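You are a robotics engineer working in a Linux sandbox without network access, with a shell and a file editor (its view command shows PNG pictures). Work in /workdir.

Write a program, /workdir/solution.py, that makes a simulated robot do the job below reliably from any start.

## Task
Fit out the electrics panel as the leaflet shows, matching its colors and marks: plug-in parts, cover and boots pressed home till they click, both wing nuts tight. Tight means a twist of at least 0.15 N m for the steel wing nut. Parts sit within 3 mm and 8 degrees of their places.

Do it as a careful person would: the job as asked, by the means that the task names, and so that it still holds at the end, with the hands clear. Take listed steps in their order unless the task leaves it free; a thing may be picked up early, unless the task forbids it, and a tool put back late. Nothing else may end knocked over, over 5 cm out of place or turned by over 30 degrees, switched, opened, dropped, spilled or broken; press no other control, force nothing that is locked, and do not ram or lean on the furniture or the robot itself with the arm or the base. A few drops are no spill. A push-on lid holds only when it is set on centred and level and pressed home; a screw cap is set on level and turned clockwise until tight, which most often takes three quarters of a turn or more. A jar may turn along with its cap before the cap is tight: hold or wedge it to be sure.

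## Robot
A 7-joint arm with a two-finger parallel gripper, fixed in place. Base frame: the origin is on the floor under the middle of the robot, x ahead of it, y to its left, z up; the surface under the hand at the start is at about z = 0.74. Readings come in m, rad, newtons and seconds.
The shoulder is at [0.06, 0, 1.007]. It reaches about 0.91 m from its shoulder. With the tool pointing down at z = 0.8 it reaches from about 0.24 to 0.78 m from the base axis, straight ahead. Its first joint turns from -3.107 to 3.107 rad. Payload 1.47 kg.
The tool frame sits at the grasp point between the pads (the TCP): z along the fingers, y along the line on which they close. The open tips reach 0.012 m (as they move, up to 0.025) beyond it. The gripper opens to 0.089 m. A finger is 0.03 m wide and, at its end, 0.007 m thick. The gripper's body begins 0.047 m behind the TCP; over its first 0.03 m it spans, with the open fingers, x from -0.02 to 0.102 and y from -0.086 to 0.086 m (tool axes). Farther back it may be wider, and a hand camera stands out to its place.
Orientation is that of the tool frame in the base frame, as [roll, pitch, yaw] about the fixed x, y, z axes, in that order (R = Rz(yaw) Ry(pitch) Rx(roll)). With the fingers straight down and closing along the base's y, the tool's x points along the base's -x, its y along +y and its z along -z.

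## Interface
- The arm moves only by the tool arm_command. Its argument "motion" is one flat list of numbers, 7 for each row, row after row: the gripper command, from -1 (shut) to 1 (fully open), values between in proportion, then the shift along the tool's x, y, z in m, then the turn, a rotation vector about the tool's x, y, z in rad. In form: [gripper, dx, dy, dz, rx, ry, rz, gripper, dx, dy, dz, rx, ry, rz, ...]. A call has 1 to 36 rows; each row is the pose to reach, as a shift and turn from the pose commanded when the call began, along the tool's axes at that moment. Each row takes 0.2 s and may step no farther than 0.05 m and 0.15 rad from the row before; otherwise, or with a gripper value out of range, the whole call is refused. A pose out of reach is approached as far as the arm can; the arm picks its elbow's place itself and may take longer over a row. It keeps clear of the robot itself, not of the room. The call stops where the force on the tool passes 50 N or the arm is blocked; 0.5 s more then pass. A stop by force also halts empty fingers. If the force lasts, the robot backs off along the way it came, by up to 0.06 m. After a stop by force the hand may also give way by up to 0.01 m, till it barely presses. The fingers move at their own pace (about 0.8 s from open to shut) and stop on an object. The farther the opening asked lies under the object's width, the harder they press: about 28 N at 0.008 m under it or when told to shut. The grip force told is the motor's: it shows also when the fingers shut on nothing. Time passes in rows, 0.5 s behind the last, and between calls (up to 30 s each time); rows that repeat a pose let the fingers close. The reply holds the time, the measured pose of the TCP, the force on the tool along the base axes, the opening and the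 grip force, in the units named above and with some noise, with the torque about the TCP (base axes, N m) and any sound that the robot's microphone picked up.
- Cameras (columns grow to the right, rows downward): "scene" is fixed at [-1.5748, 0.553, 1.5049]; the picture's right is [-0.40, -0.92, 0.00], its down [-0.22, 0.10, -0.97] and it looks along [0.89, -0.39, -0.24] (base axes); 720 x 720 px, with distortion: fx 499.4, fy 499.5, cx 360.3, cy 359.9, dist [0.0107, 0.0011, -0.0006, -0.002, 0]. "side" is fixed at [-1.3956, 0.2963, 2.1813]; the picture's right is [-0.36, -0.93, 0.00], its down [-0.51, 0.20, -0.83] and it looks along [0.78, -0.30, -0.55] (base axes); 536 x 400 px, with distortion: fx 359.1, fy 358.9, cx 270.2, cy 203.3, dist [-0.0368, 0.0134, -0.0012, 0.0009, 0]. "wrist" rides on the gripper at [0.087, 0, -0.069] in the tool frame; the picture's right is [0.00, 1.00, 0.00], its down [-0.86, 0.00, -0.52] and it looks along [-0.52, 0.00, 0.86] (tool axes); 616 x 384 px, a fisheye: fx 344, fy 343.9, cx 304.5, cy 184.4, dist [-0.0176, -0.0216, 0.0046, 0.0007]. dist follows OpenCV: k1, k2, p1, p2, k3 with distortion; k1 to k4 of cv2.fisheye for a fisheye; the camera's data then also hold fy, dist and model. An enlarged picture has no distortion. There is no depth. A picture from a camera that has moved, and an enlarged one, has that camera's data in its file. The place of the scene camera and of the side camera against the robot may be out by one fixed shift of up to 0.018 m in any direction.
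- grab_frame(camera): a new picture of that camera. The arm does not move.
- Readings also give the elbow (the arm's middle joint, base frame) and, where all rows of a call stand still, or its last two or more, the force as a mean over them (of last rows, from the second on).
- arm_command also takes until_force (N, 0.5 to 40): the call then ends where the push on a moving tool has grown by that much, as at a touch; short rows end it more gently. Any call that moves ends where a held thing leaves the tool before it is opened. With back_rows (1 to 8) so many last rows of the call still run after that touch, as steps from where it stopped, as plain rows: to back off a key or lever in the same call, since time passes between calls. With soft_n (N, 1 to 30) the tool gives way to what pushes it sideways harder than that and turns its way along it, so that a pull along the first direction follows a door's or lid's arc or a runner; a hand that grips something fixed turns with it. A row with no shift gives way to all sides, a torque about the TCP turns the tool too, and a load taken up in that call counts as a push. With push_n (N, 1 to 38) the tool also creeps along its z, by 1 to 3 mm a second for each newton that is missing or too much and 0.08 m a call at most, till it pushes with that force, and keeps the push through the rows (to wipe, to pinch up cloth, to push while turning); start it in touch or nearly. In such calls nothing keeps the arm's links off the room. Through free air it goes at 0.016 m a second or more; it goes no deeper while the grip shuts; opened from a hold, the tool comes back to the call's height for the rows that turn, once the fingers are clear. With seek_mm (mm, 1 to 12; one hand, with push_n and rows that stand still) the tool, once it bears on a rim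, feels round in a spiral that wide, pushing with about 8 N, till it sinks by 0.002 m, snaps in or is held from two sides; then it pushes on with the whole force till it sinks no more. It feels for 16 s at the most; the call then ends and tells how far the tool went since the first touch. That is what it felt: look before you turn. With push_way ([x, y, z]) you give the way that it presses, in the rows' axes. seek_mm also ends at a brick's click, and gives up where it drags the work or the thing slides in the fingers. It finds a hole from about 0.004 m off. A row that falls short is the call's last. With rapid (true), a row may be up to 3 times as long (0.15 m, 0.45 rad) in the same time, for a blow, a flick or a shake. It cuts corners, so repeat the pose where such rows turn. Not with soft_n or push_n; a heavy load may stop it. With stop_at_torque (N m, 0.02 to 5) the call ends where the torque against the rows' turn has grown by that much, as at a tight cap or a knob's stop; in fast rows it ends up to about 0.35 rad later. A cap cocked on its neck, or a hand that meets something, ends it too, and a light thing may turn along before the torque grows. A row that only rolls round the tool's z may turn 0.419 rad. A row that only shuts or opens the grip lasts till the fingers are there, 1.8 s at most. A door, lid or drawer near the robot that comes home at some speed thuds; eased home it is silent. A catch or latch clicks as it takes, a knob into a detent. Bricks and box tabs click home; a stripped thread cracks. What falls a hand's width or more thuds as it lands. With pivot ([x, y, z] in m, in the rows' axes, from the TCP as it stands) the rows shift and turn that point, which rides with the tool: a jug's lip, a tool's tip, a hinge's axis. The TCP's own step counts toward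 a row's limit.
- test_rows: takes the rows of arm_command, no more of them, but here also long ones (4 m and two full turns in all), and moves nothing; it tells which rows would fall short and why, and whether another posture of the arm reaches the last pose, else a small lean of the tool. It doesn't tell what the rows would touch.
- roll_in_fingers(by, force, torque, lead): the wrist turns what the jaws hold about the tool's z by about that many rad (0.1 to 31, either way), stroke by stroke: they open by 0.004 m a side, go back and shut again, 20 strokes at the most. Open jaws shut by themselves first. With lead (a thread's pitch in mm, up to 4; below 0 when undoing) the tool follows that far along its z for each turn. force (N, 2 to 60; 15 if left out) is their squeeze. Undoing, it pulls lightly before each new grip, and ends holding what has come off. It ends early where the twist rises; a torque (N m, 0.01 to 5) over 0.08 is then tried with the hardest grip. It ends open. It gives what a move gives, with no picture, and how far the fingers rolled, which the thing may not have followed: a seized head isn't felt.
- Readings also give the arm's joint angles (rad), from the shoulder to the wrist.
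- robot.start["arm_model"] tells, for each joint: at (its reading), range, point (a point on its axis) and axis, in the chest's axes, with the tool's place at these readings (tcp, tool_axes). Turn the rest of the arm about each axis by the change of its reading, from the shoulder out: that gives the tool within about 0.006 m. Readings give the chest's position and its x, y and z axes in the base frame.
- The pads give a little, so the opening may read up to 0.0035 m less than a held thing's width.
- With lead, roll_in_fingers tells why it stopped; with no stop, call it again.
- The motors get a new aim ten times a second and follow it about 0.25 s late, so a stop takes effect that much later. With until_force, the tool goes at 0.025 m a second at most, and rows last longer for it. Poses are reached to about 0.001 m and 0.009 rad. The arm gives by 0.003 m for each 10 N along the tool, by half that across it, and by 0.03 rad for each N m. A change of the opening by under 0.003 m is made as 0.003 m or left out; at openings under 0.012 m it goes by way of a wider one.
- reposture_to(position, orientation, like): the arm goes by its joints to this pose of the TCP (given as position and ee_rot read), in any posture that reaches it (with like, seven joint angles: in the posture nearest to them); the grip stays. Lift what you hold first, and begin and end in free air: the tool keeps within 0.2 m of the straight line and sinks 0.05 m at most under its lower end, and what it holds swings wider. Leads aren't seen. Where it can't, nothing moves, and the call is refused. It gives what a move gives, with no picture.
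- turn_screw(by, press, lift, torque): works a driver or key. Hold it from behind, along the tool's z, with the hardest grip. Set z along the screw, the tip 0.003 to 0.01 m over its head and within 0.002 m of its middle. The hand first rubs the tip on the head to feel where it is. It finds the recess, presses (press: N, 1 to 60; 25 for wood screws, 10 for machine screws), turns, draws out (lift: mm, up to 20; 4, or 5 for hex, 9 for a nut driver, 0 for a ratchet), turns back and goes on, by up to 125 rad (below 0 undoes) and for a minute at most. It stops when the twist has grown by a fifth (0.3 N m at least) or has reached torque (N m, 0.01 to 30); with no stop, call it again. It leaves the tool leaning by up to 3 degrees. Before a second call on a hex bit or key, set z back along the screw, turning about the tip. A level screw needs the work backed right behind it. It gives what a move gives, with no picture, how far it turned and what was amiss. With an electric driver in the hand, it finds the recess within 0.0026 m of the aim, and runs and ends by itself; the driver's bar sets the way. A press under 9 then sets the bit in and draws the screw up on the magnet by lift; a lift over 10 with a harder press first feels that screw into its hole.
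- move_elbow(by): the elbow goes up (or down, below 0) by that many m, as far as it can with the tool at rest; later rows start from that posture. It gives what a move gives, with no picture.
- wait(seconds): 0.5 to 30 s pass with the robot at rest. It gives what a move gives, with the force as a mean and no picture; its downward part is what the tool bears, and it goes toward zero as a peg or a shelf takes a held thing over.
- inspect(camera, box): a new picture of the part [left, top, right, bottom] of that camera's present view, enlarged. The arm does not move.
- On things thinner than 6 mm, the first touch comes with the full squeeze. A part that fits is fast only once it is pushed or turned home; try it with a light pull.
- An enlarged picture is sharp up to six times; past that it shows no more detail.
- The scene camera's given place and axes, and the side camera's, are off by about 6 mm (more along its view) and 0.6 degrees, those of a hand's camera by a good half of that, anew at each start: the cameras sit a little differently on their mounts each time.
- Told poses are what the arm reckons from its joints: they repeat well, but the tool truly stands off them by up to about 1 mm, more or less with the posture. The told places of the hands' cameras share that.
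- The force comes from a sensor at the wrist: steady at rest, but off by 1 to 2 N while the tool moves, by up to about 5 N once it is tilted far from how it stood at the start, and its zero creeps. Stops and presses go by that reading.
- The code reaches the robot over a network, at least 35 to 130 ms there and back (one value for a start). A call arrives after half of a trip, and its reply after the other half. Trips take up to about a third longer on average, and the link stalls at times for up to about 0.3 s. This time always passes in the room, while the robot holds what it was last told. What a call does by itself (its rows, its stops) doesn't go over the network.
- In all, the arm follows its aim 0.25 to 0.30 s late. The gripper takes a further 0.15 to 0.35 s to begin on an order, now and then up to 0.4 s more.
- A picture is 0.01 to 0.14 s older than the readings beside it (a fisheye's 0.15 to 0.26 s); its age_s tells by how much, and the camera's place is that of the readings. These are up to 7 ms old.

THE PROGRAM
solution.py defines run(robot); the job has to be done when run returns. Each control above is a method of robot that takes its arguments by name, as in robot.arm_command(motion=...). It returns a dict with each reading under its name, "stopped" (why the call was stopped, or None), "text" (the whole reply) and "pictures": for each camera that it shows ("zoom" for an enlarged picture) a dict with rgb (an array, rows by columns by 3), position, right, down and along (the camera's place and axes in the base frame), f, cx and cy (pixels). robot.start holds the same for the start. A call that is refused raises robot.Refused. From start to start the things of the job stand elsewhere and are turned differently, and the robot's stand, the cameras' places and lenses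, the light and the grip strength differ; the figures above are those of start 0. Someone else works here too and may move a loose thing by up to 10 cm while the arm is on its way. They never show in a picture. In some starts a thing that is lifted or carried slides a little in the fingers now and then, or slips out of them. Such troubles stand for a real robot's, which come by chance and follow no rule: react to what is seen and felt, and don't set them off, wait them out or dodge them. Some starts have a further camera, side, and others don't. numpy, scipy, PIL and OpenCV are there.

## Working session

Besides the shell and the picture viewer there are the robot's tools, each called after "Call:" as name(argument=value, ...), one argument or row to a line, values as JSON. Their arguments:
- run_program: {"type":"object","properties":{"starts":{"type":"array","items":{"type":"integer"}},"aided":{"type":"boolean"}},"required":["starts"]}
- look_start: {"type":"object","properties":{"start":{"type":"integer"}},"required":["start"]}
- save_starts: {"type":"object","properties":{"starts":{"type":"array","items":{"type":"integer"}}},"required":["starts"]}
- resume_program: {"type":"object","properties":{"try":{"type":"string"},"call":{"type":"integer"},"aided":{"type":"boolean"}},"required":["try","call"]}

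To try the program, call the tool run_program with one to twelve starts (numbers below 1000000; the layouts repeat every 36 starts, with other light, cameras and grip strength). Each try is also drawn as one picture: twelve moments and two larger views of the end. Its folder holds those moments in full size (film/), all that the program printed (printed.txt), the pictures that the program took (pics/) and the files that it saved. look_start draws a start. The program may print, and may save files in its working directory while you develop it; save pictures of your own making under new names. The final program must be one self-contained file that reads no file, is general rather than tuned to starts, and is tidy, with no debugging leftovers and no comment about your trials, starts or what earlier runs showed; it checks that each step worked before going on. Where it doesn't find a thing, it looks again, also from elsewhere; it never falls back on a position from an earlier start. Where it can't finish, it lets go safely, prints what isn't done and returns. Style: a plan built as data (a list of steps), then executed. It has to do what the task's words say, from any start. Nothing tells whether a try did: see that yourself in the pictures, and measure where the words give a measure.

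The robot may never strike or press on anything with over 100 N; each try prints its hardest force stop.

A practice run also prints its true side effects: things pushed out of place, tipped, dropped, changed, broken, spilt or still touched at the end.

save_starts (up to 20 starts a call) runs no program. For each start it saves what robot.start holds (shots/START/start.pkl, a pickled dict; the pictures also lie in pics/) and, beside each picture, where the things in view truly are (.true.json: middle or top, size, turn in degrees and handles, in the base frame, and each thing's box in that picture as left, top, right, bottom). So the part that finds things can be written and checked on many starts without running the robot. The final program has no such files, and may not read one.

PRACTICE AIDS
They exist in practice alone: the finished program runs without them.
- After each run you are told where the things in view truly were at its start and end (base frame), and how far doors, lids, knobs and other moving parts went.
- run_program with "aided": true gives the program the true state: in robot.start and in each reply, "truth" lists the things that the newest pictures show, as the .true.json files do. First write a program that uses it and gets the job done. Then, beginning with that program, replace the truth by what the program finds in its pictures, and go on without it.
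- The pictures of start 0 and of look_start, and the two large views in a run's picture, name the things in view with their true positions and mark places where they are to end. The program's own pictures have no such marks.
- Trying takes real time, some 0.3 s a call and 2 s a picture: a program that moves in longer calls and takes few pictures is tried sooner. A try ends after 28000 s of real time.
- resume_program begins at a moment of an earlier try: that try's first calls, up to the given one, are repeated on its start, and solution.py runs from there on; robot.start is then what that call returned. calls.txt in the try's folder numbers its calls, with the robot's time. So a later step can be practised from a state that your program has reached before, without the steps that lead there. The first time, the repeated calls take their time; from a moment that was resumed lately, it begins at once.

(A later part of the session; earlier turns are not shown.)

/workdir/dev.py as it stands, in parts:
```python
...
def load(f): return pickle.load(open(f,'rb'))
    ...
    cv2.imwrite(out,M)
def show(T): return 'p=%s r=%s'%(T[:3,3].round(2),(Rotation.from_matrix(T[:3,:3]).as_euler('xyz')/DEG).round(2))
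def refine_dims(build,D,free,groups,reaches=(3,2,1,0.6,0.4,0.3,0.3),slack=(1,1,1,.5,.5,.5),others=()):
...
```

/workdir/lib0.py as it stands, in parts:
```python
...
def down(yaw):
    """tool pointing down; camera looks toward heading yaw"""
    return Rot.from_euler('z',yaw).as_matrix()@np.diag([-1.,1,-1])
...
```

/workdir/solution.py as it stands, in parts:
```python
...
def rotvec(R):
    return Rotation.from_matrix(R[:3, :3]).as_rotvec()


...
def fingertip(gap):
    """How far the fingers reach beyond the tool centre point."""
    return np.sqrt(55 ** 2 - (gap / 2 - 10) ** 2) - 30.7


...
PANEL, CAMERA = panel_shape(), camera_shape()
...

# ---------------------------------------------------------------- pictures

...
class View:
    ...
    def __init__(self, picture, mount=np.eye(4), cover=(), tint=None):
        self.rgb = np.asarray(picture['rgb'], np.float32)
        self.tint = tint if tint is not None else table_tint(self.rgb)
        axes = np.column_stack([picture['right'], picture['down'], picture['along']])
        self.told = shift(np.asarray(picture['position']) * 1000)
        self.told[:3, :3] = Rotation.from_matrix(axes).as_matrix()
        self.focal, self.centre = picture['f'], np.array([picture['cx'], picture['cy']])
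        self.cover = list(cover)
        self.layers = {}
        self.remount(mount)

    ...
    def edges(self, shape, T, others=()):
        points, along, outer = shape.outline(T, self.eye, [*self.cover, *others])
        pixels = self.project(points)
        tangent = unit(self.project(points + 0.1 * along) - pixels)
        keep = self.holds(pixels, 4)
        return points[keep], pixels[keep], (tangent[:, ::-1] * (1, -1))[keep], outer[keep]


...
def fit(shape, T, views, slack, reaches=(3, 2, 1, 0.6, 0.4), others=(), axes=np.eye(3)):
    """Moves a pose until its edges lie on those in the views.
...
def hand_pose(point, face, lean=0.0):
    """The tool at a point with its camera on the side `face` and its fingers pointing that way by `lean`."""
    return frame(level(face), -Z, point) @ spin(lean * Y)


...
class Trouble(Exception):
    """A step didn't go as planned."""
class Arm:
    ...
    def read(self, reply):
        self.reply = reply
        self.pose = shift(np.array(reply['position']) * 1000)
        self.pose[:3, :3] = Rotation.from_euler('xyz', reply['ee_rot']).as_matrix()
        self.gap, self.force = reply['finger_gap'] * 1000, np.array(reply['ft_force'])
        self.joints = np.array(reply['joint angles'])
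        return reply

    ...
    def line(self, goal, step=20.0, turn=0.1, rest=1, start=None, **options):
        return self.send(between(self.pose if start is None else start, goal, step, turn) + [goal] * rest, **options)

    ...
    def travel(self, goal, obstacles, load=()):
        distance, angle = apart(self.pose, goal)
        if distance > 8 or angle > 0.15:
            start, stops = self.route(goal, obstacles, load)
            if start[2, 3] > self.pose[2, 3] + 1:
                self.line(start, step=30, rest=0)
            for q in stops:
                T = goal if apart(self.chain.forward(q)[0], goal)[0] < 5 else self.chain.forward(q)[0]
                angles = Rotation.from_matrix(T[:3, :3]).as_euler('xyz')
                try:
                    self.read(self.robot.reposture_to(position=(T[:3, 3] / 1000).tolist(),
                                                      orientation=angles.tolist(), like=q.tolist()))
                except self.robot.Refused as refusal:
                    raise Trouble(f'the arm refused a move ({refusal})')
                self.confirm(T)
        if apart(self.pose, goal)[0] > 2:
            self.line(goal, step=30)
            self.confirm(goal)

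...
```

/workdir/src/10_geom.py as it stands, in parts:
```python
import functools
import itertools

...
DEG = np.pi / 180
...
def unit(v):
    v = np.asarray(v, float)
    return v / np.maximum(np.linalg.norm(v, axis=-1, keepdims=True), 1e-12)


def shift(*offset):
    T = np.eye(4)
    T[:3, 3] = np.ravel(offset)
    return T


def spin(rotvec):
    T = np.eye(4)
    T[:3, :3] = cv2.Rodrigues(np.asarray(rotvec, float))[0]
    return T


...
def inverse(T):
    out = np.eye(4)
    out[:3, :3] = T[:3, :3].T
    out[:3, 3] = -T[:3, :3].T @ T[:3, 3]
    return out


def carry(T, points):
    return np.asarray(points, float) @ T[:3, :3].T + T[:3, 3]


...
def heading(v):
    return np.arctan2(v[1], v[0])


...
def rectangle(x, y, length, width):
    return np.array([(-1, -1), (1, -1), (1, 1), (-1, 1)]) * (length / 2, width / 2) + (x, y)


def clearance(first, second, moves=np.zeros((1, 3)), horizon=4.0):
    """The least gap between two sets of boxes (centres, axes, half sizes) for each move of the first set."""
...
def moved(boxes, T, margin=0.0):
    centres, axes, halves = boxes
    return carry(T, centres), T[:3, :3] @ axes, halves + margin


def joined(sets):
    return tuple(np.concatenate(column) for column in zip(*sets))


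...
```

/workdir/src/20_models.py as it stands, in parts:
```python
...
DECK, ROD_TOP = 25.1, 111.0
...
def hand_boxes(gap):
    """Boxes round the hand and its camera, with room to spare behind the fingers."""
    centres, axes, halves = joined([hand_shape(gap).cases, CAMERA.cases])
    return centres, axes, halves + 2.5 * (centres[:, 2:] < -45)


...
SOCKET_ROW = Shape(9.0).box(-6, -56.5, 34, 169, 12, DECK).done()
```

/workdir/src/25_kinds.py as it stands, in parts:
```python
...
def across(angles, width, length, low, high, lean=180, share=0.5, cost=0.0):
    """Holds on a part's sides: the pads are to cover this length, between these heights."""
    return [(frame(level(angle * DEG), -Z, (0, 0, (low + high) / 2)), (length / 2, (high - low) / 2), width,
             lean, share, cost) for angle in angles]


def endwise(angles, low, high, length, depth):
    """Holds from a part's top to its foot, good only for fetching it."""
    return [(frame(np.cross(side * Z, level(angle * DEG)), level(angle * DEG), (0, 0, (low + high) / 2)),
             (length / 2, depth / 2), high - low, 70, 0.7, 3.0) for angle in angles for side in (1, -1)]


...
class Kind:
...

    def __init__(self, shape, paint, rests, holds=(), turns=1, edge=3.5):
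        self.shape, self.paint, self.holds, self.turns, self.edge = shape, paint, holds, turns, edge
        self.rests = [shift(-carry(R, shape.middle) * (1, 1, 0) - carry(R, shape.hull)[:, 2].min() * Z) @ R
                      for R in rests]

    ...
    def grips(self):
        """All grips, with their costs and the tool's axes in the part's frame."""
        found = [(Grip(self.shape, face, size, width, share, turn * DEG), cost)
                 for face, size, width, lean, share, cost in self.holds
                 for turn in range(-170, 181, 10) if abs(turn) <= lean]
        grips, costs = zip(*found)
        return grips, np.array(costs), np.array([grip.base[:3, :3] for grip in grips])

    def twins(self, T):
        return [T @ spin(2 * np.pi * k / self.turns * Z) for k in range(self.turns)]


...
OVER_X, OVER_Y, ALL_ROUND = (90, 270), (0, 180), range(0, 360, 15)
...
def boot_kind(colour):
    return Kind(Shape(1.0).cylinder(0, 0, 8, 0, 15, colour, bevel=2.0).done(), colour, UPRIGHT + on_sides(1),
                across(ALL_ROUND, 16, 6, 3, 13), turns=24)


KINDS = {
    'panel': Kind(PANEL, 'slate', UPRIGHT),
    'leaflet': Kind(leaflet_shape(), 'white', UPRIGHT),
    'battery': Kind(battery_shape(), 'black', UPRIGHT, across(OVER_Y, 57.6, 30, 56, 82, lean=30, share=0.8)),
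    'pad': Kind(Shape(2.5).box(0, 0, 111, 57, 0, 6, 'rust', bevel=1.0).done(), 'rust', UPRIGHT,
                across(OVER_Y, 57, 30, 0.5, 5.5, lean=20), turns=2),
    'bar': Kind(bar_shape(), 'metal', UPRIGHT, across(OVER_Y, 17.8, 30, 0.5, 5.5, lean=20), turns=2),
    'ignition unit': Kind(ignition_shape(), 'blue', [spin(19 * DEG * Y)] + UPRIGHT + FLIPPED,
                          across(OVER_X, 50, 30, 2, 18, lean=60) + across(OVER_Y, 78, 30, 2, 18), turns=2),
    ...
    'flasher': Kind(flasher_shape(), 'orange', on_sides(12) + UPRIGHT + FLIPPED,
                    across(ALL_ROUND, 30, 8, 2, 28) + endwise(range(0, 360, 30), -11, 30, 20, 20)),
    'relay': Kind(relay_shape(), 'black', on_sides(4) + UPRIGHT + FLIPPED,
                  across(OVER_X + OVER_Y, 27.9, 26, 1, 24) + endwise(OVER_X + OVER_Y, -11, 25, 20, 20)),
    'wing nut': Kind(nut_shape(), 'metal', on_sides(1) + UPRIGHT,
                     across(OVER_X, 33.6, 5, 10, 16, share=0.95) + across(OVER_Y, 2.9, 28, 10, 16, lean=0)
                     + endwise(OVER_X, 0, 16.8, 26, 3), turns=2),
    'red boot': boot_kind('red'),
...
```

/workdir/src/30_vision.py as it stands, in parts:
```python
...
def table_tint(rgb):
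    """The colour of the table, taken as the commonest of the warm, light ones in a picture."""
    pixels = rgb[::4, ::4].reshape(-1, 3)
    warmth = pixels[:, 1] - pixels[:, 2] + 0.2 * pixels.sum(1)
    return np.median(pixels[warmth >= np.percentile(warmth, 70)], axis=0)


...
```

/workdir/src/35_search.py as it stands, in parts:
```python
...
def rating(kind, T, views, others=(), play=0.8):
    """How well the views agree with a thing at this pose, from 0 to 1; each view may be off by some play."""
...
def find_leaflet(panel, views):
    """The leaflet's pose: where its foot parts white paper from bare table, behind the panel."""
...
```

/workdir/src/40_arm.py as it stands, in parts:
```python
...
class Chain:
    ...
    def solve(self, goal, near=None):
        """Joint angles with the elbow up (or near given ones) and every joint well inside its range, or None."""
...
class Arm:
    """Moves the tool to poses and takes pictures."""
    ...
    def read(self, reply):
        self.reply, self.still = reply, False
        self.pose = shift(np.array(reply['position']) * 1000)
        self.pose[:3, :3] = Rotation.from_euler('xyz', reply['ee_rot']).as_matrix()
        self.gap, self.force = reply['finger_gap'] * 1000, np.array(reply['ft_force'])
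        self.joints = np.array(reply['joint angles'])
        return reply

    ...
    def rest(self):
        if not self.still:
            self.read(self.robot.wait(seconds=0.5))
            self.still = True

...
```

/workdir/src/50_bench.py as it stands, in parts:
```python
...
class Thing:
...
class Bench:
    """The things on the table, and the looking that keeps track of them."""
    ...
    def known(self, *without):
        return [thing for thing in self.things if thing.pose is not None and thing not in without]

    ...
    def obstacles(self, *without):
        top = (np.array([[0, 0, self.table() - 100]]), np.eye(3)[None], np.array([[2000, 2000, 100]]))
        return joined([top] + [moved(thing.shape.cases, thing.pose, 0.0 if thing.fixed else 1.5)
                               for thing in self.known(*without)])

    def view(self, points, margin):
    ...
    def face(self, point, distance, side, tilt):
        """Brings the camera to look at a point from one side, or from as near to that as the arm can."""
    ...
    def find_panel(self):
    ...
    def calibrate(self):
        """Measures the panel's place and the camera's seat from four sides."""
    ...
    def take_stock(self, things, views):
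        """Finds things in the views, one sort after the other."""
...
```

```bash
cd /workdir
python3 - <<'E'
s=open('src/50_bench.py').read()
s+='''
    def survey(self, things):
        """Looks over the whole table from above."""
        views = []
        for k, y in enumerate((-440, -220, 0, 220, 440)):
            for x in (-120, 130)[::1 if k % 2 else -1]:
                point = carry(self.panel.pose, (x, y, 0))
                self.face(point, 520, heading(point), 0)
                views.append(self.view(point, 165))
        self.tint = np.median([table_tint(view.rgb) for view in views], axis=0)
        for view in views:
            view.tint = self.tint
        if not any(thing.name == 'leaflet' for thing in self.things):
            self.things.append(Thing('leaflet', find_leaflet(self.panel.pose, views)))
        self.take_stock(things, views)

    def examine(self, thing):
        """Looks at a thing closely from two sides, measures its pose and rates it."""
        kind, middle, others = thing.kind, thing.middle(), self.others(thing)
        lying = abs(thing.pose[2, 2]) < 0.7
        side, views = heading(thing.pose[:3, 2] if lying else middle), []
        turn = 100 * DEG * np.sign(np.sin(heading(middle) - side) + 1e-9)
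        for towards in (side, side + turn):
            self.face(middle, 190 + 1.5 * kind.shape.radius, towards, 32 * DEG)
            views.append(self.view(middle, kind.shape.radius + 10))
        pose = fit(kind.shape, thing.pose, views, (6, 6, 4, 10, 10, 10), (4, 3, 2, 1), others)
        poses = [fit(kind.shape, T, views, (3, 3, 3, 8, 8, 8), (2, 1.4, 1, 0.6, 0.4), others) for T in kind.lookalikes(pose)]
        merit, thing.pose = max(((rating(kind, T, views, others), T) for T in poses), key=lambda item: item[0])
        return merit
'''
open('src/50_bench.py','w').write(s)
s=open('src/25_kinds.py').read()
s=s.replace('''    def __init__(self, shape, paint, rests, holds=(), turns=1, edge=3.5):
        self.shape, self.paint, self.holds, self.turns, self.edge = shape, paint, holds, turns, edge
''','''    def __init__(self, shape, paint, rests, holds=(), turns=1, guises=1, steady=1, edge=3.5):
        self.shape, self.paint, self.holds, self.edge = shape, paint, holds, edge
        self.turns, self.guises, self.steady = turns, guises, steady
''')
s=s.replace('''        return [T @ spin(2 * np.pi * k / self.turns * Z) for k in range(self.turns)]
''','''        """The poses that are the same as this one."""
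        return [T @ spin(2 * np.pi * k / self.turns * Z) for k in range(self.turns)]

    def lookalikes(self, T):
        """The poses that only marks and blades tell from this one."""
        return [T @ spin(2 * np.pi * k / self.guises * Z) for k in range(self.guises)]
''')
s=s.replace("endwise(range(0, 360, 30), -11, 30, 20, 20))","endwise(range(0, 360, 30), -11, 30, 20, 20), guises=18, steady=13)")
s=s.replace("endwise(OVER_X + OVER_Y, -11, 25, 20, 20))","endwise(OVER_X + OVER_Y, -11, 25, 20, 20), guises=4, steady=5)")
s=s.replace("+ endwise(OVER_X, 0, 16.8, 26, 3), turns=2)","+ endwise(OVER_X, 0, 16.8, 26, 3), turns=2, steady=2)")
s=s.replace("across(OVER_Y, 57.6, 30, 56, 82, lean=30, share=0.8))","across(OVER_Y, 57.6, 30, 56, 82, lean=30, share=0.8), guises=2)")
s=s.replace("across(ALL_ROUND, 16, 6, 3, 13), turns=24)","across(ALL_ROUND, 16, 6, 3, 13, share=0.4), turns=24)")
open('src/25_kinds.py','w').write(s)
E
cat > src/55_planner.py <<'E'


# ---------------------------------------------------------------- choosing grips

PLAY, RELEASE, HOVER = 4.5, 3.0, 35.0


@functools.lru_cache(maxsize=64)
def jaw_boxes(width, play):
    """The room that the hand takes while it shuts on a part or lets go of it."""
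    return joined([hand_boxes(width), hand_boxes(width + 2 * play)])


def way_up(T):
    """The way up that keeps within the plane of the pads."""
    return unit(Z - T[2, 1] * T[:3, 1])


class Spot:
    """A pose of a part, and how well the hand gets at it there with each grip."""

    def __init__(self, chain, kind, pose, obstacles, play=PLAY, cost=0.0):
        self.chain, self.pose, self.obstacles, self.play = chain, pose, obstacles, play
        self.grips, costs, axes = kind.grips
        upward = pose[2, :3] @ axes
        lean, roll = np.arccos(np.clip(-upward[:, 2], -1, 1)) / DEG, np.arcsin(np.clip(abs(upward[:, 1]), 0, 1)) / DEG
        self.effort = np.where((lean < 76) & (roll < 28), cost + costs / 2 + (lean / 55) ** 2 + (roll / 18) ** 2, np.inf)
        self.tightness = functools.lru_cache(maxsize=None)(self._tightness)
        self.reaches = functools.lru_cache(maxsize=None)(self._reaches)

    def _tightness(self, index):
        grip = self.grips[index]
        T = self.pose @ grip.base
        room = clearance(moved(jaw_boxes(grip.width, self.play), T), self.obstacles, grip.shifts[0] @ T[:3, :3].T)
        return np.where(room > 0.4, 1 / (np.abs(room) + 0.5) - 0.22, np.inf)

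    def _reaches(self, index, offset):
        T = self.pose @ self.grips[index].base @ shift(self.grips[index].shifts[0][offset])
        posture = self.chain.solve(T)
        return posture is not None and self.chain.solve(shift(1.5 * HOVER * way_up(T)) @ T, posture) is not None


Move = collections.namedtuple('Move', 'cost hold width spot')
NO_MOVE = Move(np.inf, None, None, None)


def link(start, ends, bound=np.inf):
    """The best hold that serves both where a part lies and at one of the spots where it is wanted."""
    best = NO_MOVE._replace(cost=bound)
    efforts = np.array([start.effort + end.effort for end in ends])
    for which, index in zip(*np.unravel_index(np.argsort(efforts, axis=None), efforts.shape)):
        if efforts[which, index] >= best.cost:
            break
        grip, end = start.grips[index], ends[which]
        shifts, poorness = grip.shifts
        if not len(shifts) or np.isinf(end.tightness(index)).all():
            continue
        costs = efforts[which, index] + poorness + start.tightness(index) + end.tightness(index)
        offset = costs.argmin()
        if costs[offset] < best.cost and start.reaches(index, offset) and end.reaches(index, offset):
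            best = Move(costs[offset], grip.base @ shift(shifts[offset]), grip.width, end)
    return best if best.spot else NO_MOVE


class Planner:
    """Finds the next move of a part toward its place, by way of a halt where one grip won't do."""

    def __init__(self, bench):
        self.bench = bench

    def spots(self, thing, poses, play=PLAY, cost=0.0):
        obstacles = self.bench.obstacles(thing)
        return [Spot(self.bench.arm.chain, thing.kind, T, obstacles, play, cost) for T in poses]

    def vacant(self, thing, T):
        """Whether no loose thing is in the way of a part at this pose."""
        boxes = moved(thing.shape.cases, T)
        return all(clearance(boxes, moved(other.shape.cases, other.pose), horizon=9)[0] > (-0.6 if other.fixed else 8)
                   for other in self.bench.known(thing))

    def laid(self, thing, places, rests=None):
        """Poses of a part that lies steadily at these places."""
        kind = thing.kind
        rests = rests or kind.rests[:kind.steady]
        poses = [place @ T for place in places for rest in rests for T in kind.twins(rest)[:2]]
        return [T for T in poses if self.vacant(thing, T)]

    def tops(self, names, turns=12):
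        """Places on top of fitted parts."""
        return [other.pose @ shift(other.shape.hull[:, 2].max() * Z) @ spin(2 * np.pi * k / turns * Z)
                for other in self.bench.known() if other.fixed and other.name in names for k in range(turns)]

    def corners(self):
        """Places where a fuse lies across a corner, so that the fingers can reach below it."""
        blocks = [(self.bench.panel.pose @ shift(-62, -59.5, DECK), 27.7, 117)]
        blocks += [(place, 49, 77) for place in self.tops(['ignition unit'], 1)]
        return [T @ shift(x, y, 0) @ spin(heading(np.sign([-y, x])) * Z) @ shift(0, 9.4, 0)
                for T, length, width in blocks for x, y in rectangle(0, 0, length, width)]

    def clearings(self, thing, count=3):
        """Places on the table with the most room round them."""
        bench = self.bench
        points = [carry(bench.panel.pose, (x, y, 0)) for x in range(-140, 141, 20) for y in range(-420, 421, 20)]
        points = np.array([point for point in points if 330 < np.hypot(*point[:2]) < 660])
        probe = (np.array([[0, 0, 50.0]]), np.eye(3)[None], np.array([[1, 1, 48.0]]))
        room, places = clearance(probe, bench.obstacles(thing), points, horizon=np.inf, skip=1), []
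        for _ in range(count):
            point = points[room.argmax()]
            places += [shift(point) @ spin(k * 30 * DEG * Z) for k in range(12)]
            room[np.linalg.norm(points - point, axis=1) < 120] = 0
        return places

    def halts(self, thing):
        if thing.name.endswith('fuse'):
            places = self.corners()
        else:
            places = self.tops({'wing nut': ['relay', 'ignition unit']}.get(thing.name, ['ignition unit']))
        return self.spots(thing, self.laid(thing, places if thing.shape.radius < 35 else []))

    def next_move(self, thing, goals):
        """The move to make now, and whether it brings the part to one of the goals."""
        start, = self.spots(thing, [thing.pose])
        best, cost = link(start, goals), np.inf
        if best.cost < 4.5:
            return best, True
        cost = best.cost
        for halts in (self.halts, lambda part: self.spots(part, self.laid(part, self.clearings(part)), cost=0.3)):
            rough = [((start.effort + halt.effort).min() + min((halt.effort + goal.effort).min() for goal in goals), halt)
                     for halt in halts(thing)]
            for least, halt in sorted(rough, key=lambda item: item[0]):
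                if least + 2 >= cost:
                    break
                first = link(start, [halt], cost - 2)
                total = 2 + first.cost + (link(halt, goals, cost - 2 - first.cost).cost if first.spot else 0)
                if total < cost:
                    best, cost = first, total
            if best.spot:
                break
        return best, best.spot in goals
E
python3 - <<'E'
s=open('/workdir/src/55_planner.py').read()
s=s.replace("room, places = clearance(probe, bench.obstacles(thing), points, horizon=np.inf, skip=1), []","room, places = clearance(probe, bench.clutter(thing), points, horizon=200.0), []")
s=s.replace("best, cost = link(start, goals), np.inf\n","best = link(start, goals)\n")
open('/workdir/src/55_planner.py','w').write(s)
s=open('/workdir/src/50_bench.py').read()
s=s.replace('''        return joined([top] + [moved(thing.shape.cases, thing.pose, 0.0 if thing.fixed else 1.5)
                               for thing in self.known(*without)])
''','''        return joined([top, self.clutter(*without)]) if self.known(*without) else top

    def clutter(self, *without):
        return joined([moved(thing.shape.cases, thing.pose, 0.0 if thing.fixed else 1.5) for thing in self.known(*without)])
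''')
open('/workdir/src/50_bench.py','w').write(s)
s=open('/workdir/src/10_geom.py').read()
s=s.replace("import functools\n","import collections\nimport functools\n")
open('/workdir/src/10_geom.py','w').write(s)
E
cat > t21.py <<'E'
exec(open('/workdir/dev.py').read())
SEATS=[('ignition unit',(58,-59,DECK),0,3)]+[('relay',(-6,11-45*k,DECK),0,4) for k in range(3)]+[('flasher',(-6,-124,DECK),0,4)]+[(c+' fuse',(-62,-12-19*k,DECK),0,2.5) for k,c in enumerate(('green','red','yellow','beige','blue','white'))]+[('cover',(-62,-59.5,17),0,1),('pad',(0,95,6),0,0),('battery',(0,95,12),0,0),('bar',(0,95,97),0,0),('wing nut',(70,95,111),0,0),('wing nut',(-70,95,111),0,0),('red boot',(38,76.2,97),0,2),('black boot',(-38,76.2,97),0,2)]
def desc(T): return 'L%d%s'%(round(np.arccos(-T[2,2])/DEG),'u' if T[2,0]>0.02 else 'd' if T[2,0]<-0.02 else '')+(' R%d'%(np.arcsin(T[2,1])/DEG) if abs(T[2,1])>0.05 else '')
for run in sys.argv[1:]:
    D=load(run+'/survey.pkl'); st=int(run.split('start')[1])%36
    a=Arm(type('R',(),dict(start=load(f'/workdir/shots/{st}/start.pkl')))); b=Bench(a)
    b.things=[Thing(n,T) for n,T in load(run+'/things.pkl')]; b.panel=b.things[0]; b.panel.fixed=True; P=Planner(b)
    print(run)
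    for name,seat,yaw,proud in SEATS:
        th=[t for t in b.things if t.name==name and not t.fixed][0]; S=b.panel.pose@shift(seat); out=name+': '
        for it in range(3):
            t=time.time()
            goals=P.spots(th,th.kind.twins(shift(proud*Z)@S),RELEASE)
            m,final=P.next_move(th,goals)
            if m.spot is None: out+='NO PLAN %.1fs'%(time.time()-t); break
            out+='[%.1f w%.0f %s->%s @%s %.1fs] '%(m.cost,m.width,desc(th.pose@m.hold),desc(m.spot.pose@m.hold),carry(inverse(b.panel.pose),carry(m.spot.pose,th.shape.middle)).round() if not final else '',time.time()-t)
            th.pose=m.spot.pose
            if final: break
        print('  ',out); th.pose=S; th.fixed=True
E
time python3 t21.py runs/013_start1
```

```text
runs/013_start1
   ignition unit: NO PLAN 0.1s
   relay: [2.5 w28 L51u->L40d @ 0.1s] 
   relay: [2.7 w28 L44u->L50d @ 0.0s] 
   relay: [2.6 w28 L19d->L70u @ 0.0s] 
   flasher: [2.3 w30 L25d->L70u @ 0.1s] 
   green fuse: [4.2 w19 L1->L0 @[-69.  -8.  28.] 0.8s] [2.0 w19 L40d->L50u @ 0.0s] 
   red fuse: NO PLAN 2.3s
   yellow fuse: [1.7 w19 L8d->L10d @[ 76. -91.  48.] 0.4s] [2.1 w19 L40u->L50d @ 0.1s] 
   beige fuse: [1.4 w19 L3d->L0 @[ 76. -91.  48.] 0.3s] [2.1 w19 L40u->L50d @ 0.1s] 
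   blue fuse: NO PLAN 2.3s
   white fuse: NO PLAN 2.5s
   cover: [0.2 w34 L0->L0 @ 0.1s] 
   pad: NO PLAN 0.5s
   battery: [0.2 w58 L1->L0 @ 0.1s] 
   bar: [1.8 w18 L1->L0 @ 0.1s] 
   wing nut: [0.4 w34 L2->L0 @[ -6. -34.  57.] 1.7s] [1.5 w34 L50d->L40u @ 0.0s] 
   wing nut: [0.1 w34 L2u->L0 @[-6. 11. 57.] 1.6s] [1.5 w34 L50u->L40d @ 0.0s] 
   red boot: [0.5 w16 L4u->L0 @ 3.1s] 
   black boot: [0.3 w16 L0->L0 @ 3.0s] 
real	0m19.976s
user	0m19.857s
sys	0m0.244s
```

```bash
cd /workdir && python3 - <<'E'
s=open('/workdir/src/55_planner.py').read()
old=s[s.index("        self.effort = "):s.index("        self.tightness = ")]
new='''        sight = np.arcsin(upward @ unit((87, 0, -90))) / DEG
        self.effort = cost + costs / 2 + (lean / 55) ** 2 + (roll / 18) ** 2 + (np.maximum(30 - sight, 0) / 22) ** 2
        self.effort[(lean > 76) | (roll > 28) | (sight < 8)] = np.inf
'''
open('/workdir/src/55_planner.py','w').write(s.replace(old,new))
E
python3 - <<'E'
exec(open('/workdir/dev.py').read())
L=load('runs/013_start1/things.pkl'); P=L[0][1]; print(show(P))
for n,T in L[1:]:
    Q=inverse(P)@T; print(n,show(Q),'low %.1f'%carry(Q,KINDS[n].shape.hull)[:,2].min())
E
```

```text
p=[470.91 -32.77 740.2 ] r=[-0.08 -0.13  0.09]
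leaflet p=[314. 100.   0.] r=[0. 0. 5.] low -0.9
pad p=[ 37.41 391.45  15.14] r=[ -2.28  -0.16 177.39] low 13.8
rack p=[-150.77 -285.3    -2.52] r=[  -0.28    0.48 -179.67] low -3.1
battery p=[ 92.88 241.14   0.09] r=[  0.61   0.21 -23.44] low -0.4
bar p=[ 37.85 325.49  13.73] r=[ 1.25  0.54 -2.64] low 12.8
ignition unit p=[ -66.14 -168.87   19.63] r=[178.44  -2.38 100.46] low -2.4
rest p=[ 36.2  373.04   0.77] r=[-0.97 -2.94 88.04] low -3.2
cover p=[ 188.59 -292.82   -0.39] r=[  0.2   -0.27 154.89] low -0.7
flasher p=[ -97.34 -326.69   14.18] r=[ -94.75    0.03 -143.8 ] low -3.3
cradle p=[  25.87 -235.32   -3.06] r=[ -1.63   1.32 178.28] low -4.6
relay p=[ -69.08 -236.3    12.17] r=[-91.29   0.95 145.56] low -2.6
relay p=[  99.06 -210.91   13.15] r=[-93.75  -0.36 -49.12] low -2.5
relay p=[-103.33 -476.23   13.45] r=[ -89.06    0.1  -144.39] low -0.5
red boot p=[-73.44 196.38   0.08] r=[ 0.66 -3.32 -8.2 ] low -0.4
black boot p=[-138.55  430.96    0.91] r=[0.07 0.13 5.  ] low 0.9
green fuse p=[  31.26 -132.87    9.76] r=[ 91.33   0.12 153.01] low 6.9
red fuse p=[   7.04 -328.98    1.06] r=[92.39  0.29 61.97] low -2.0
yellow fuse p=[-178.    -17.02    4.4 ] r=[ 91.4    0.1  -86.79] low 1.6
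beige fuse p=[ 167.74 -140.68    2.23] r=[ 88.36   2.21 -77.21] low -0.6
blue fuse p=[ -46.27 -418.      1.22] r=[  90.5     1.27 -150.42] low -1.6
white fuse p=[ -98.28 -100.71   10.9 ] r=[ 92.58  -0.74 142.87] low 7.7
wing nut p=[-178.98   41.46    6.32] r=[ 90.97  -2.35 116.26] low -0.4
wing nut p=[-167.24  315.27    7.25] r=[ 88.83  -1.4  127.67] low 0.7
```

```bash
cd /workdir && sed -i "s/\[spin(19 \* DEG \* Y)\] + UPRIGHT + FLIPPED/[spin(19 * DEG * Y)] + UPRIGHT/" src/25_kinds.py && sed -i "s/(6, 6, 4, 10, 10, 10), (4, 3, 2, 1)/(6, 6, 6, 10, 10, 10), (6, 4, 3, 2, 1)/" src/50_bench.py
cat > src/60_hands.py <<'E'


# ---------------------------------------------------------------- handling

def raised(T, height):
    return shift(height * Z) @ T


class Hands:
    """Takes parts, puts them down and presses them home."""

    def __init__(self, bench):
        self.bench, self.arm = bench, bench.arm
        self.load = self.seating = self.width = None

    def take(self, thing, move):
        """Grips a part and lifts it."""
        arm, bench = self.arm, self.bench
        goal = thing.pose @ move.hold
        up = way_up(goal)
        arm.grip(move.width + 2 * PLAY)
        arm.travel(shift(HOVER * up) @ goal, bench.obstacles())
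        view, others = bench.view(thing.middle(), thing.shape.radius + 6), bench.others(thing)
        pose = fit(thing.shape, thing.pose, [view], (2, 2, 0.3, 0.5, 0.5, 2), (3, 2, 1, 0.6, 0.4), others)
        if rating(thing.kind, pose, [view], others) < 0.3:
            raise Trouble(f'the {thing.name} is not where it was')
        thing.pose, goal = pose, pose @ move.hold
        arm.line(shift(16 * up) @ goal, rest=0)
        arm.line(goal, step=5, until_force=6)
        if (arm.pose[:3, 3] - goal[:3, 3]) @ up > 2.5:
            arm.line(shift(HOVER * up) @ goal)
            raise Trouble(f'something is in the way of the fingers at the {thing.name}')
        arm.grip(move.width - 10)
        seating = inverse(arm.pose) @ pose
        self.load, self.width, self.seating = thing, move.width, self.centred(seating, move.hold)
        thing.pose = None
        arm.line(shift(HOVER * up) @ arm.pose, step=12)
        self.feel()

    @staticmethod
    def centred(seating, hold):
        """A part's pose in the hand once the jaws have squared it up."""
        planned = inverse(hold)
        off = seating @ hold
        return shift(off[:3, 3] * (1, 0, 1)) @ spin(rotvec(off)[1] * Y) @ planned

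    def feel(self):
        if not -4 < self.arm.gap - self.width < 2:
            raise Trouble(f'the {self.load.name} is not in the fingers')

    def bring(self, target, height):
        """Carries the part to above a pose and measures both it and the panel; gives the pose as seen from there."""
        arm, bench, thing = self.arm, self.bench, self.load
        obstacles = bench.obstacles()
        arm.travel(raised(target, height) @ inverse(self.seating), obstacles, [moved(thing.shape.cases, self.seating)])
        self.feel()
        arm.rest()
        pose, site = arm.pose @ self.seating, carry(target, thing.shape.middle)
        views = [bench.view([carry(pose, thing.shape.middle), site], thing.shape.radius + 4), bench.view(site, 70)]
        others = bench.others()
        pose = fit(thing.shape, pose, views[:1], (1, 0.3, 1, 0.7, 3, 0.7), (3, 2, 1, 0.6, 0.4, 0.3), others, arm.pose[:3, :3])
        if rating(thing.kind, pose, views[:1], others) < 0.3:
            raise Trouble(f'the {thing.name} has slid in the fingers')
        self.seating = inverse(arm.pose) @ pose
        others = bench.others(bench.panel) + [(thing.shape, pose)]
        panel = fit(PANEL, bench.panel.pose, views, (1, 1, 1, 0.15, 0.15, 0.15), (2, 1.4, 1, 0.6, 0.4, 0.3), others)
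        rating(bench.panel.kind, panel, views, others)
        return panel @ inverse(bench.panel.pose) @ target

    def lower(self, target, force):
        """Lowers the part toward a pose until it meets resistance; tells how far above the pose it stopped."""
        goal = target @ inverse(self.seating)
        self.arm.line(goal, step=2.5, until_force=force)
        return self.arm.pose[2, 3] - goal[2, 3]

    def release(self, play):
        arm, thing = self.arm, self.load
        pose = arm.pose @ self.seating
        arm.grip(self.width + 2 * play)
        thing.pose, self.load = pose, None
        arm.line(shift(HOVER * way_up(arm.pose)) @ arm.pose, step=12)

    def lay(self, target):
        """Lays the part down."""
        seen = self.bring(target, 14)
        self.arm.line(raised(seen, 4) @ inverse(self.seating))
        self.lower(raised(seen, -2), 3)
        thing = self.load
        self.release(PLAY)
        thing.pose = target

    def insert(self, target, depth, proud):
        """Leads the part into its seat, which it enters from `depth` above, to `proud` short of home."""
        seen = self.bring(target, depth + 8)
        self.arm.line(raised(seen, depth + 2.5) @ inverse(self.seating), rest=2)
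        short = self.lower(raised(seen, proud), 8)
        self.release(RELEASE)
        return short

    def press(self, thing, target, force):
        """Presses on the top of a part with shut fingers."""
        arm, bench = self.arm, self.bench
        top = carry(target, thing.shape.hull[:, 2].max() * Z)
        arm.grip(0)
        for k in range(2):
            goal = hand_pose(top + fingertip(2) * Z, heading(bench.panel.pose[:3, 0]) + k * np.pi)
            if arm.chain.solve(goal) is not None:
                break
        arm.travel(raised(goal, 22), bench.obstacles())
        arm.line(raised(goal, -14), step=2.5, until_force=force)
        arm.line(raised(goal, HOVER))
        thing.pose, thing.fixed = target, True
E
cat > src/70_plan.py <<'E'


# ---------------------------------------------------------------- the job

Step = collections.namedtuple('Step', 'part seat depth proud finish')
FUSES = ('green', 'red', 'yellow', 'beige', 'blue', 'white')
PLAN = [
    Step('ignition unit', (58, -59, DECK), 8, 2, 'press'),
    *[Step('relay', (-6, 11 - 45 * k, DECK), 11, 4, 'press') for k in range(3)],
    Step('flasher', (-6, -124, DECK), 11, 4, 'press'),
    *[Step(f'{colour} fuse', (-62, -12 - 19 * k, DECK), 6.6, 2, 'press') for k, colour in enumerate(FUSES)],
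    Step('cover', (-62, -59.5, 17), 20, 2, 'press'),
    Step('pad', (0, 95, 6), 15.5, 0, None),
    Step('battery', (0, 95, 12), 9.5, 0, None),
    Step('bar', (0, 95, 97), 14, 0, None),
    *[Step('wing nut', (x, 95, 103), 8, 6, 'screw') for x in (70, -70)],
    Step('red boot', (38, 76.2, 97), 8, 3, 'press'),
    Step('black boot', (-38, 76.2, 97), 8, 3, 'press'),
]
SEARCH_ORDER = ['pad', 'rack', 'battery', 'bar', 'ignition unit', 'rest', 'cover', 'flasher', 'cradle', *['relay'] * 3,
                'red boot', 'black boot', *[f'{colour} fuse' for colour in FUSES], *['wing nut'] * 2]


class Job:
    def __init__(self, robot):
        self.arm = Arm(robot)
        self.bench = Bench(self.arm)
        self.planner, self.hands = Planner(self.bench), Hands(self.bench)

    def prepare(self):
        bench, things = self.bench, [Thing(name) for name in SEARCH_ORDER]
        bench.find_panel()
        bench.calibrate()
        bench.things += things
        bench.survey(things)

    def fetch(self, step):
        """Gets a part into the hand, with a grip that serves to fit it."""
        bench, planner, hands = self.bench, self.planner, self.hands
        thing = next(thing for thing in bench.known() if thing.name == step.part and not thing.fixed)
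        seat = bench.panel.pose @ shift(step.seat)
        for _ in range(4):
            if bench.examine(thing) < 0.3:
                raise Trouble(f'the {thing.name} is not where it was')
            goals = planner.spots(thing, thing.kind.twins(raised(seat, step.proud))[:8], RELEASE)
            move, last = planner.next_move(thing, goals)
            if not move.spot:
                raise Trouble(f'there is no way to grip the {thing.name}')
            hands.take(thing, move)
            if last:
                return thing, raised(move.spot.pose, -step.proud)
            hands.lay(move.spot.pose)

    def do(self, step):
        thing, seat = self.fetch(step)
        self.hands.insert(seat, step.depth, step.proud)
        if step.finish == 'press':
            self.hands.press(thing, seat, 38)
        thing.pose, thing.fixed = seat, True
E
cat > xr.py <<'E'
# dev harness: logging, overlays, snapshots
import pickle,time,base64,traceback
np.set_printoptions(precision=2,suppress=True,linewidth=200)
class Dev:
    calls=0; views=[]; n=0; job=None; t0=0; lines=[]; keep=False
def log(*a):
    with open('log.txt','a') as f: print(*a,file=f)
def show(T): return 'p=%s r=%s'%(T[:3,3].round(2),(Rotation.from_matrix(T[:3,:3]).as_euler('xyz')/DEG).round(2))
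def local(T):
    P=Dev.job.bench.panel.pose
    return T if P is None else inverse(P)@T
def desc(T): return 'L%d%s'%(round(np.arccos(np.clip(-T[2,2],-1,1))/DEG),'u' if T[2,0]>0.02 else 'd' if T[2,0]<-0.02 else '')+(' R%d'%(np.arcsin(T[2,1])/DEG) if abs(T[2,1])>0.05 else '')
class Proxy:
    def __init__(s,robot,start): s.r=robot; s.Refused=robot.Refused; s.start=start
    def __getattr__(s,n):
        def f(**k):
            try: o=getattr(s.r,n)(**k)
            except s.Refused as e:
                log('   REFUSED',n,e); raise
            Dev.calls+=1
            if n!='inspect' and n!='wait' and Dev.job:
                p=carry(local(np.eye(4)),np.array(o['position'])*1000); kk={a:b for a,b in k.items() if a not in('motion','position','orientation','like')}
                snd=o.get('sound') or o.get('sounds') or ''
                log('   #%d t%.0f %s%s %s p%s F%s M%s g%.1f %s %s'%(Dev.calls,o['t'],n[:3],len(k.get('motion',()))//7 or '',kk or '',p.round(1),np.round(o['ft_force'],1),np.round(o['torque'],2),o['finger_gap']*1000,str(o['stopped'] or '')[:90],snd))
                with open('text.txt','a') as g: print('#',Dev.calls,o['text'],file=g)
            return o
        return f
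_rating=rating
def rating(kind,T,views,others=(),play=0.8):
    m=_rating(kind,T,views,others,play)
    for v in views:
        fits=v.__dict__.setdefault('fits',{})
        if m>=fits.get(id(kind),(-1,))[0]: fits[id(kind)]=(m,kind,T,others)
    return m
_view=Bench.view
def view(self,points,margin):
    v=_view(self,points,margin); v.no=Dev.calls; v.tool=self.arm.pose; v.gap=self.arm.gap; Dev.views.append(v); return v
Bench.view=view
def flush():
    names={id(k):n for n,k in KINDS.items()}
    for v in Dev.views:
        im=np.ascontiguousarray(v.rgb.astype(np.uint8)[:,:,::-1]); tx=[]
        for m,kind,T,others in getattr(v,'fits',{}).values():
            p,px,n,o=v.edges(kind.shape,T,others); tx.append('%s %.2f'%(names[id(kind)][:9],m))
            for q,k in zip(px,o): cv2.circle(im,tuple(np.round(q*8).astype(int)),8,(255,0,255) if k else (0,255,0),-1,cv2.LINE_AA,3)
        im=im[::-1,::-1].copy(); cv2.putText(im,'; '.join(tx[:3]),(3,im.shape[0]-8),0,0.6,(0,255,255),2)
        cv2.imwrite('v%04d.jpg'%v.no,im,[cv2.IMWRITE_JPEG_QUALITY,90])
        pickle.dump(dict(rgb=v.rgb.astype(np.uint8),position=v.told[:3,3]/1000,right=v.told[:3,0],down=v.told[:3,1],along=v.told[:3,2],f=v.focal,cx=v.centre[0],cy=v.centre[1],tool=v.tool,gap=v.gap,fits=[(m,names[id(k)],T) for m,k,T,o in getattr(v,'fits',{}).values()]),open('v%04d.pkl'%v.no,'wb'))
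    Dev.views=[]
def brief(x):
    if isinstance(x,Thing): return x.name+(' '+show(local(x.pose)) if x.pose is not None else '')
    if isinstance(x,Move): return 'move %.1f w%.0f -> %s %s'%(x.cost,x.width,desc(x.spot.pose@x.hold),show(local(x.spot.pose))) if x.spot else 'NO MOVE'
    if isinstance(x,np.ndarray) and x.shape==(4,4): return show(local(x))
    if isinstance(x,Step): return x.part
    if isinstance(x,tuple): return '('+', '.join(map(brief,x))+')'
    if isinstance(x,list): return '[%d]'%len(x)
    if isinstance(x,(float,np.floating)): return '%.2f'%x
    return str(x)[:60]
def trace(cls,names):
    for n in names.split():
        if not hasattr(cls,n): continue
        def w(self,*a,_f=getattr(cls,n),_n=n,**k):
            before=[brief(x) for x in a]; h=Dev.job.hands; s0=h.seating; t=time.process_time()
            try: o=_f(self,*a,**k)
            except Trouble as e:
                log(_n,'TROUBLE',e); raise
            ex=''
            if _n=='examine': ex='now '+brief(a[0])
            if _n=='take': ex='pick '+desc(Dev.job.arm.pose)
            if _n=='bring': c=a[0]; ex='in-hand change '+show(shift(carry(h.seating,h.load.shape.middle)-carry(s0,h.load.shape.middle))@spin(rotvec(h.seating@inverse(s0))))
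            log('%s(%s) -> %s %s cpu%.1f'%(_n,', '.join(before),brief(o),ex,time.process_time()-t)); return o
        setattr(cls,n,w)
trace(Bench,'examine search check'); trace(Planner,'next_move'); trace(Hands,'take bring lower press lay insert screw')
def snapshot(tag=''):
    j=Dev.job; a=j.arm; h=j.hands; flush()
    st={k:v for k,v in a.robot.start.items() if k!='pictures' and k!='truth'}
    st['pictures']={'wrist':dict(a.lens,rgb=None)}
    pickle.dump(dict(start=st,mount=a.mount,opening=a.opening,tint=j.bench.tint,things=[(t.name,t.pose,t.fixed) for t in j.bench.things],calls=Dev.calls,
        hands=(j.bench.things.index(h.load) if h.load else None,h.seating,h.width)),open('state%d.pkl'%Dev.calls,'wb'))
    log('=== snapshot',Dev.calls,tag,'t %.0f real %.0f'%(a.reply['t'],time.time()-Dev.t0))
def begin(robot):
    Dev.t0=time.time()
    if not STATE:
        Dev.job=Job(Proxy(robot,robot.start)); return Dev.job
    S=pickle.loads(base64.b64decode(STATE)); S['start']['pictures']['wrist']['rgb']=np.zeros((384,616,3),np.uint8)
    j=Dev.job=Job(Proxy(robot,S['start'])); a=j.arm; b=j.bench; Dev.calls=S['calls']
    a.read(robot.start); a.mount,a.opening,b.tint=S['mount'],S['opening'],S['tint']
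    b.things=[]
    for n,T,f in S['things']:
        t=Thing(n,T); t.fixed=f; b.things.append(t)
    b.panel=b.things[0]; k,j.hands.seating,j.hands.width=S['hands']; j.hands.load=None if k is None else b.things[k]
    return j
def run(robot):
    j=begin(robot)
    try: script(j)
    except Exception: log(traceback.format_exc()); print(traceback.format_exc()[-600:])
    finally: snapshot('end')
def steps(j,ks):
    for k in ks:
        j.do(PLAN[k]); snapshot('after step %d %s'%(k,PLAN[k].part))
E
cat > mk.py <<'E'
# mk.py "script body" [state.pkl]
import glob,sys,base64,textwrap
s=''.join(open(f).read() for f in sorted(glob.glob('/workdir/src/[0-9]*.py')))
st=base64.b64encode(open(sys.argv[2],'rb').read()).decode() if len(sys.argv)>2 else ''
body=open(sys.argv[1]).read() if sys.argv[1].endswith('.py') else sys.argv[1]
s+='\n\nSTATE=%r\n'%st+open('/workdir/xr.py').read()+'def script(j):\n    a,b,h=j.arm,j.bench,j.hands\n'+textwrap.indent(body,'    ')+'\n'
open('/workdir/solution.py','w').write(s); compile(s,'solution.py','exec')
E
python3 mk.py "j.prepare(); snapshot('prepared'); steps(j,[0,1])"
```

```text
(no output)
```

Call:
run_program(
  starts=[1],
)

```text
start 1: the program ran to its end; ended at 163 s after 100 calls; force stops 0; side effects: panel relay0 is still touched; picture: runs/014_start1/film.png
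truly, at the start (base frame, m): battery pad middle [0.507, 0.358, 0.758], turned -92.0 degrees; small battery middle [0.563, 0.208, 0.786], turned -113.0 degrees; hold-down bar middle [0.504, 0.292, 0.758], turned -92.0 degrees; steel wing nut middle [0.309, 0.287, 0.746], turned 128.0 degrees; red terminal boot middle [0.396, 0.163, 0.747], turned 134.0 degrees; steel wing nut middle [0.299, 0.011, 0.746], turned 117.0 degrees; black terminal boot middle [0.33, 0.398, 0.747], turned -21.0 degrees; beige fuse middle [0.634, -0.175, 0.743], turned 16.0 degrees; red fuse middle [0.481, -0.365, 0.743], turned 152.0 degrees; blue fuse middle [0.423, -0.449, 0.743], turned -61.0 degrees; yellow fuse middle [0.29, -0.052, 0.743], turned 4.0 degrees; white fuse middle [0.374, -0.133, 0.749], turned -142.0 degrees; green fuse middle [0.504, -0.165, 0.749], turned -115.0 degrees; relay middle [0.398, -0.276, 0.754], turned 54.0 degrees; relay middle [0.573, -0.24, 0.754], turned -140.0 degrees; relay middle [0.371, -0.514, 0.754], turned 125.0 degrees
truly, at the end (base frame, m): battery pad middle [0.507, 0.358, 0.758], turned -92.0 degrees; small battery middle [0.563, 0.208, 0.786], turned -113.0 degrees; hold-down bar middle [0.504, 0.292, 0.758], turned -92.0 degrees; steel wing nut middle [0.309, 0.287, 0.746], turned 128.0 degrees; red terminal boot middle [0.396, 0.163, 0.747], turned 134.0 degrees; steel wing nut middle [0.299, 0.011, 0.746], turned 117.0 degrees; black terminal boot middle [0.33, 0.398, 0.747], turned -21.0 degrees; beige fuse middle [0.634, -0.175, 0.743], turned 16.0 degrees; red fuse middle [0.481, -0.365, 0.743], turned 152.0 degrees; blue fuse middle [0.423, -0.449, 0.743], turned -61.0 degrees; yellow fuse middle [0.29, -0.052, 0.743],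 turned 4.0 degrees; white fuse middle [0.374, -0.133, 0.749], turned -142.0 degrees; relay middle [0.397, -0.277, 0.812], turned -46.0 degrees; relay middle [0.573, -0.24, 0.754], turned -140.0 degrees; relay middle [0.371, -0.514, 0.754], turned 125.0 degrees; flasher middle [0.38, -0.37, 0.755], turned -50.0 degrees
, in insert
    seen = self.bring(target, depth + 8)
  File "solution.py", line 1504, in w
    try: o=_f(self,*a,**k)
           ~~^^^^^^^^^^^^^
  File "solution.py", line 1321, in bring
    arm.travel(raised(target, height) @ inverse(self.seating), obstacles, [moved(thing.shape.cases, self.seating)])
    ~~~~~~~~~~^^^^^^^^^^^^^^^^^^^^^^^^^^^^^^^^^^^^^^^^^^^^^^^^^^^^^^^^^^^^^^^^^^^^^^^^^^^^^^^^^^^^^^^^^^^^^^^^^^^^^
  File "solution.py", line 906, in travel
    raise Trouble(f'the arm refused a move ({refusal})')
<run_path>.Trouble: the arm refused a move (it found no way there; nothing moved)
```

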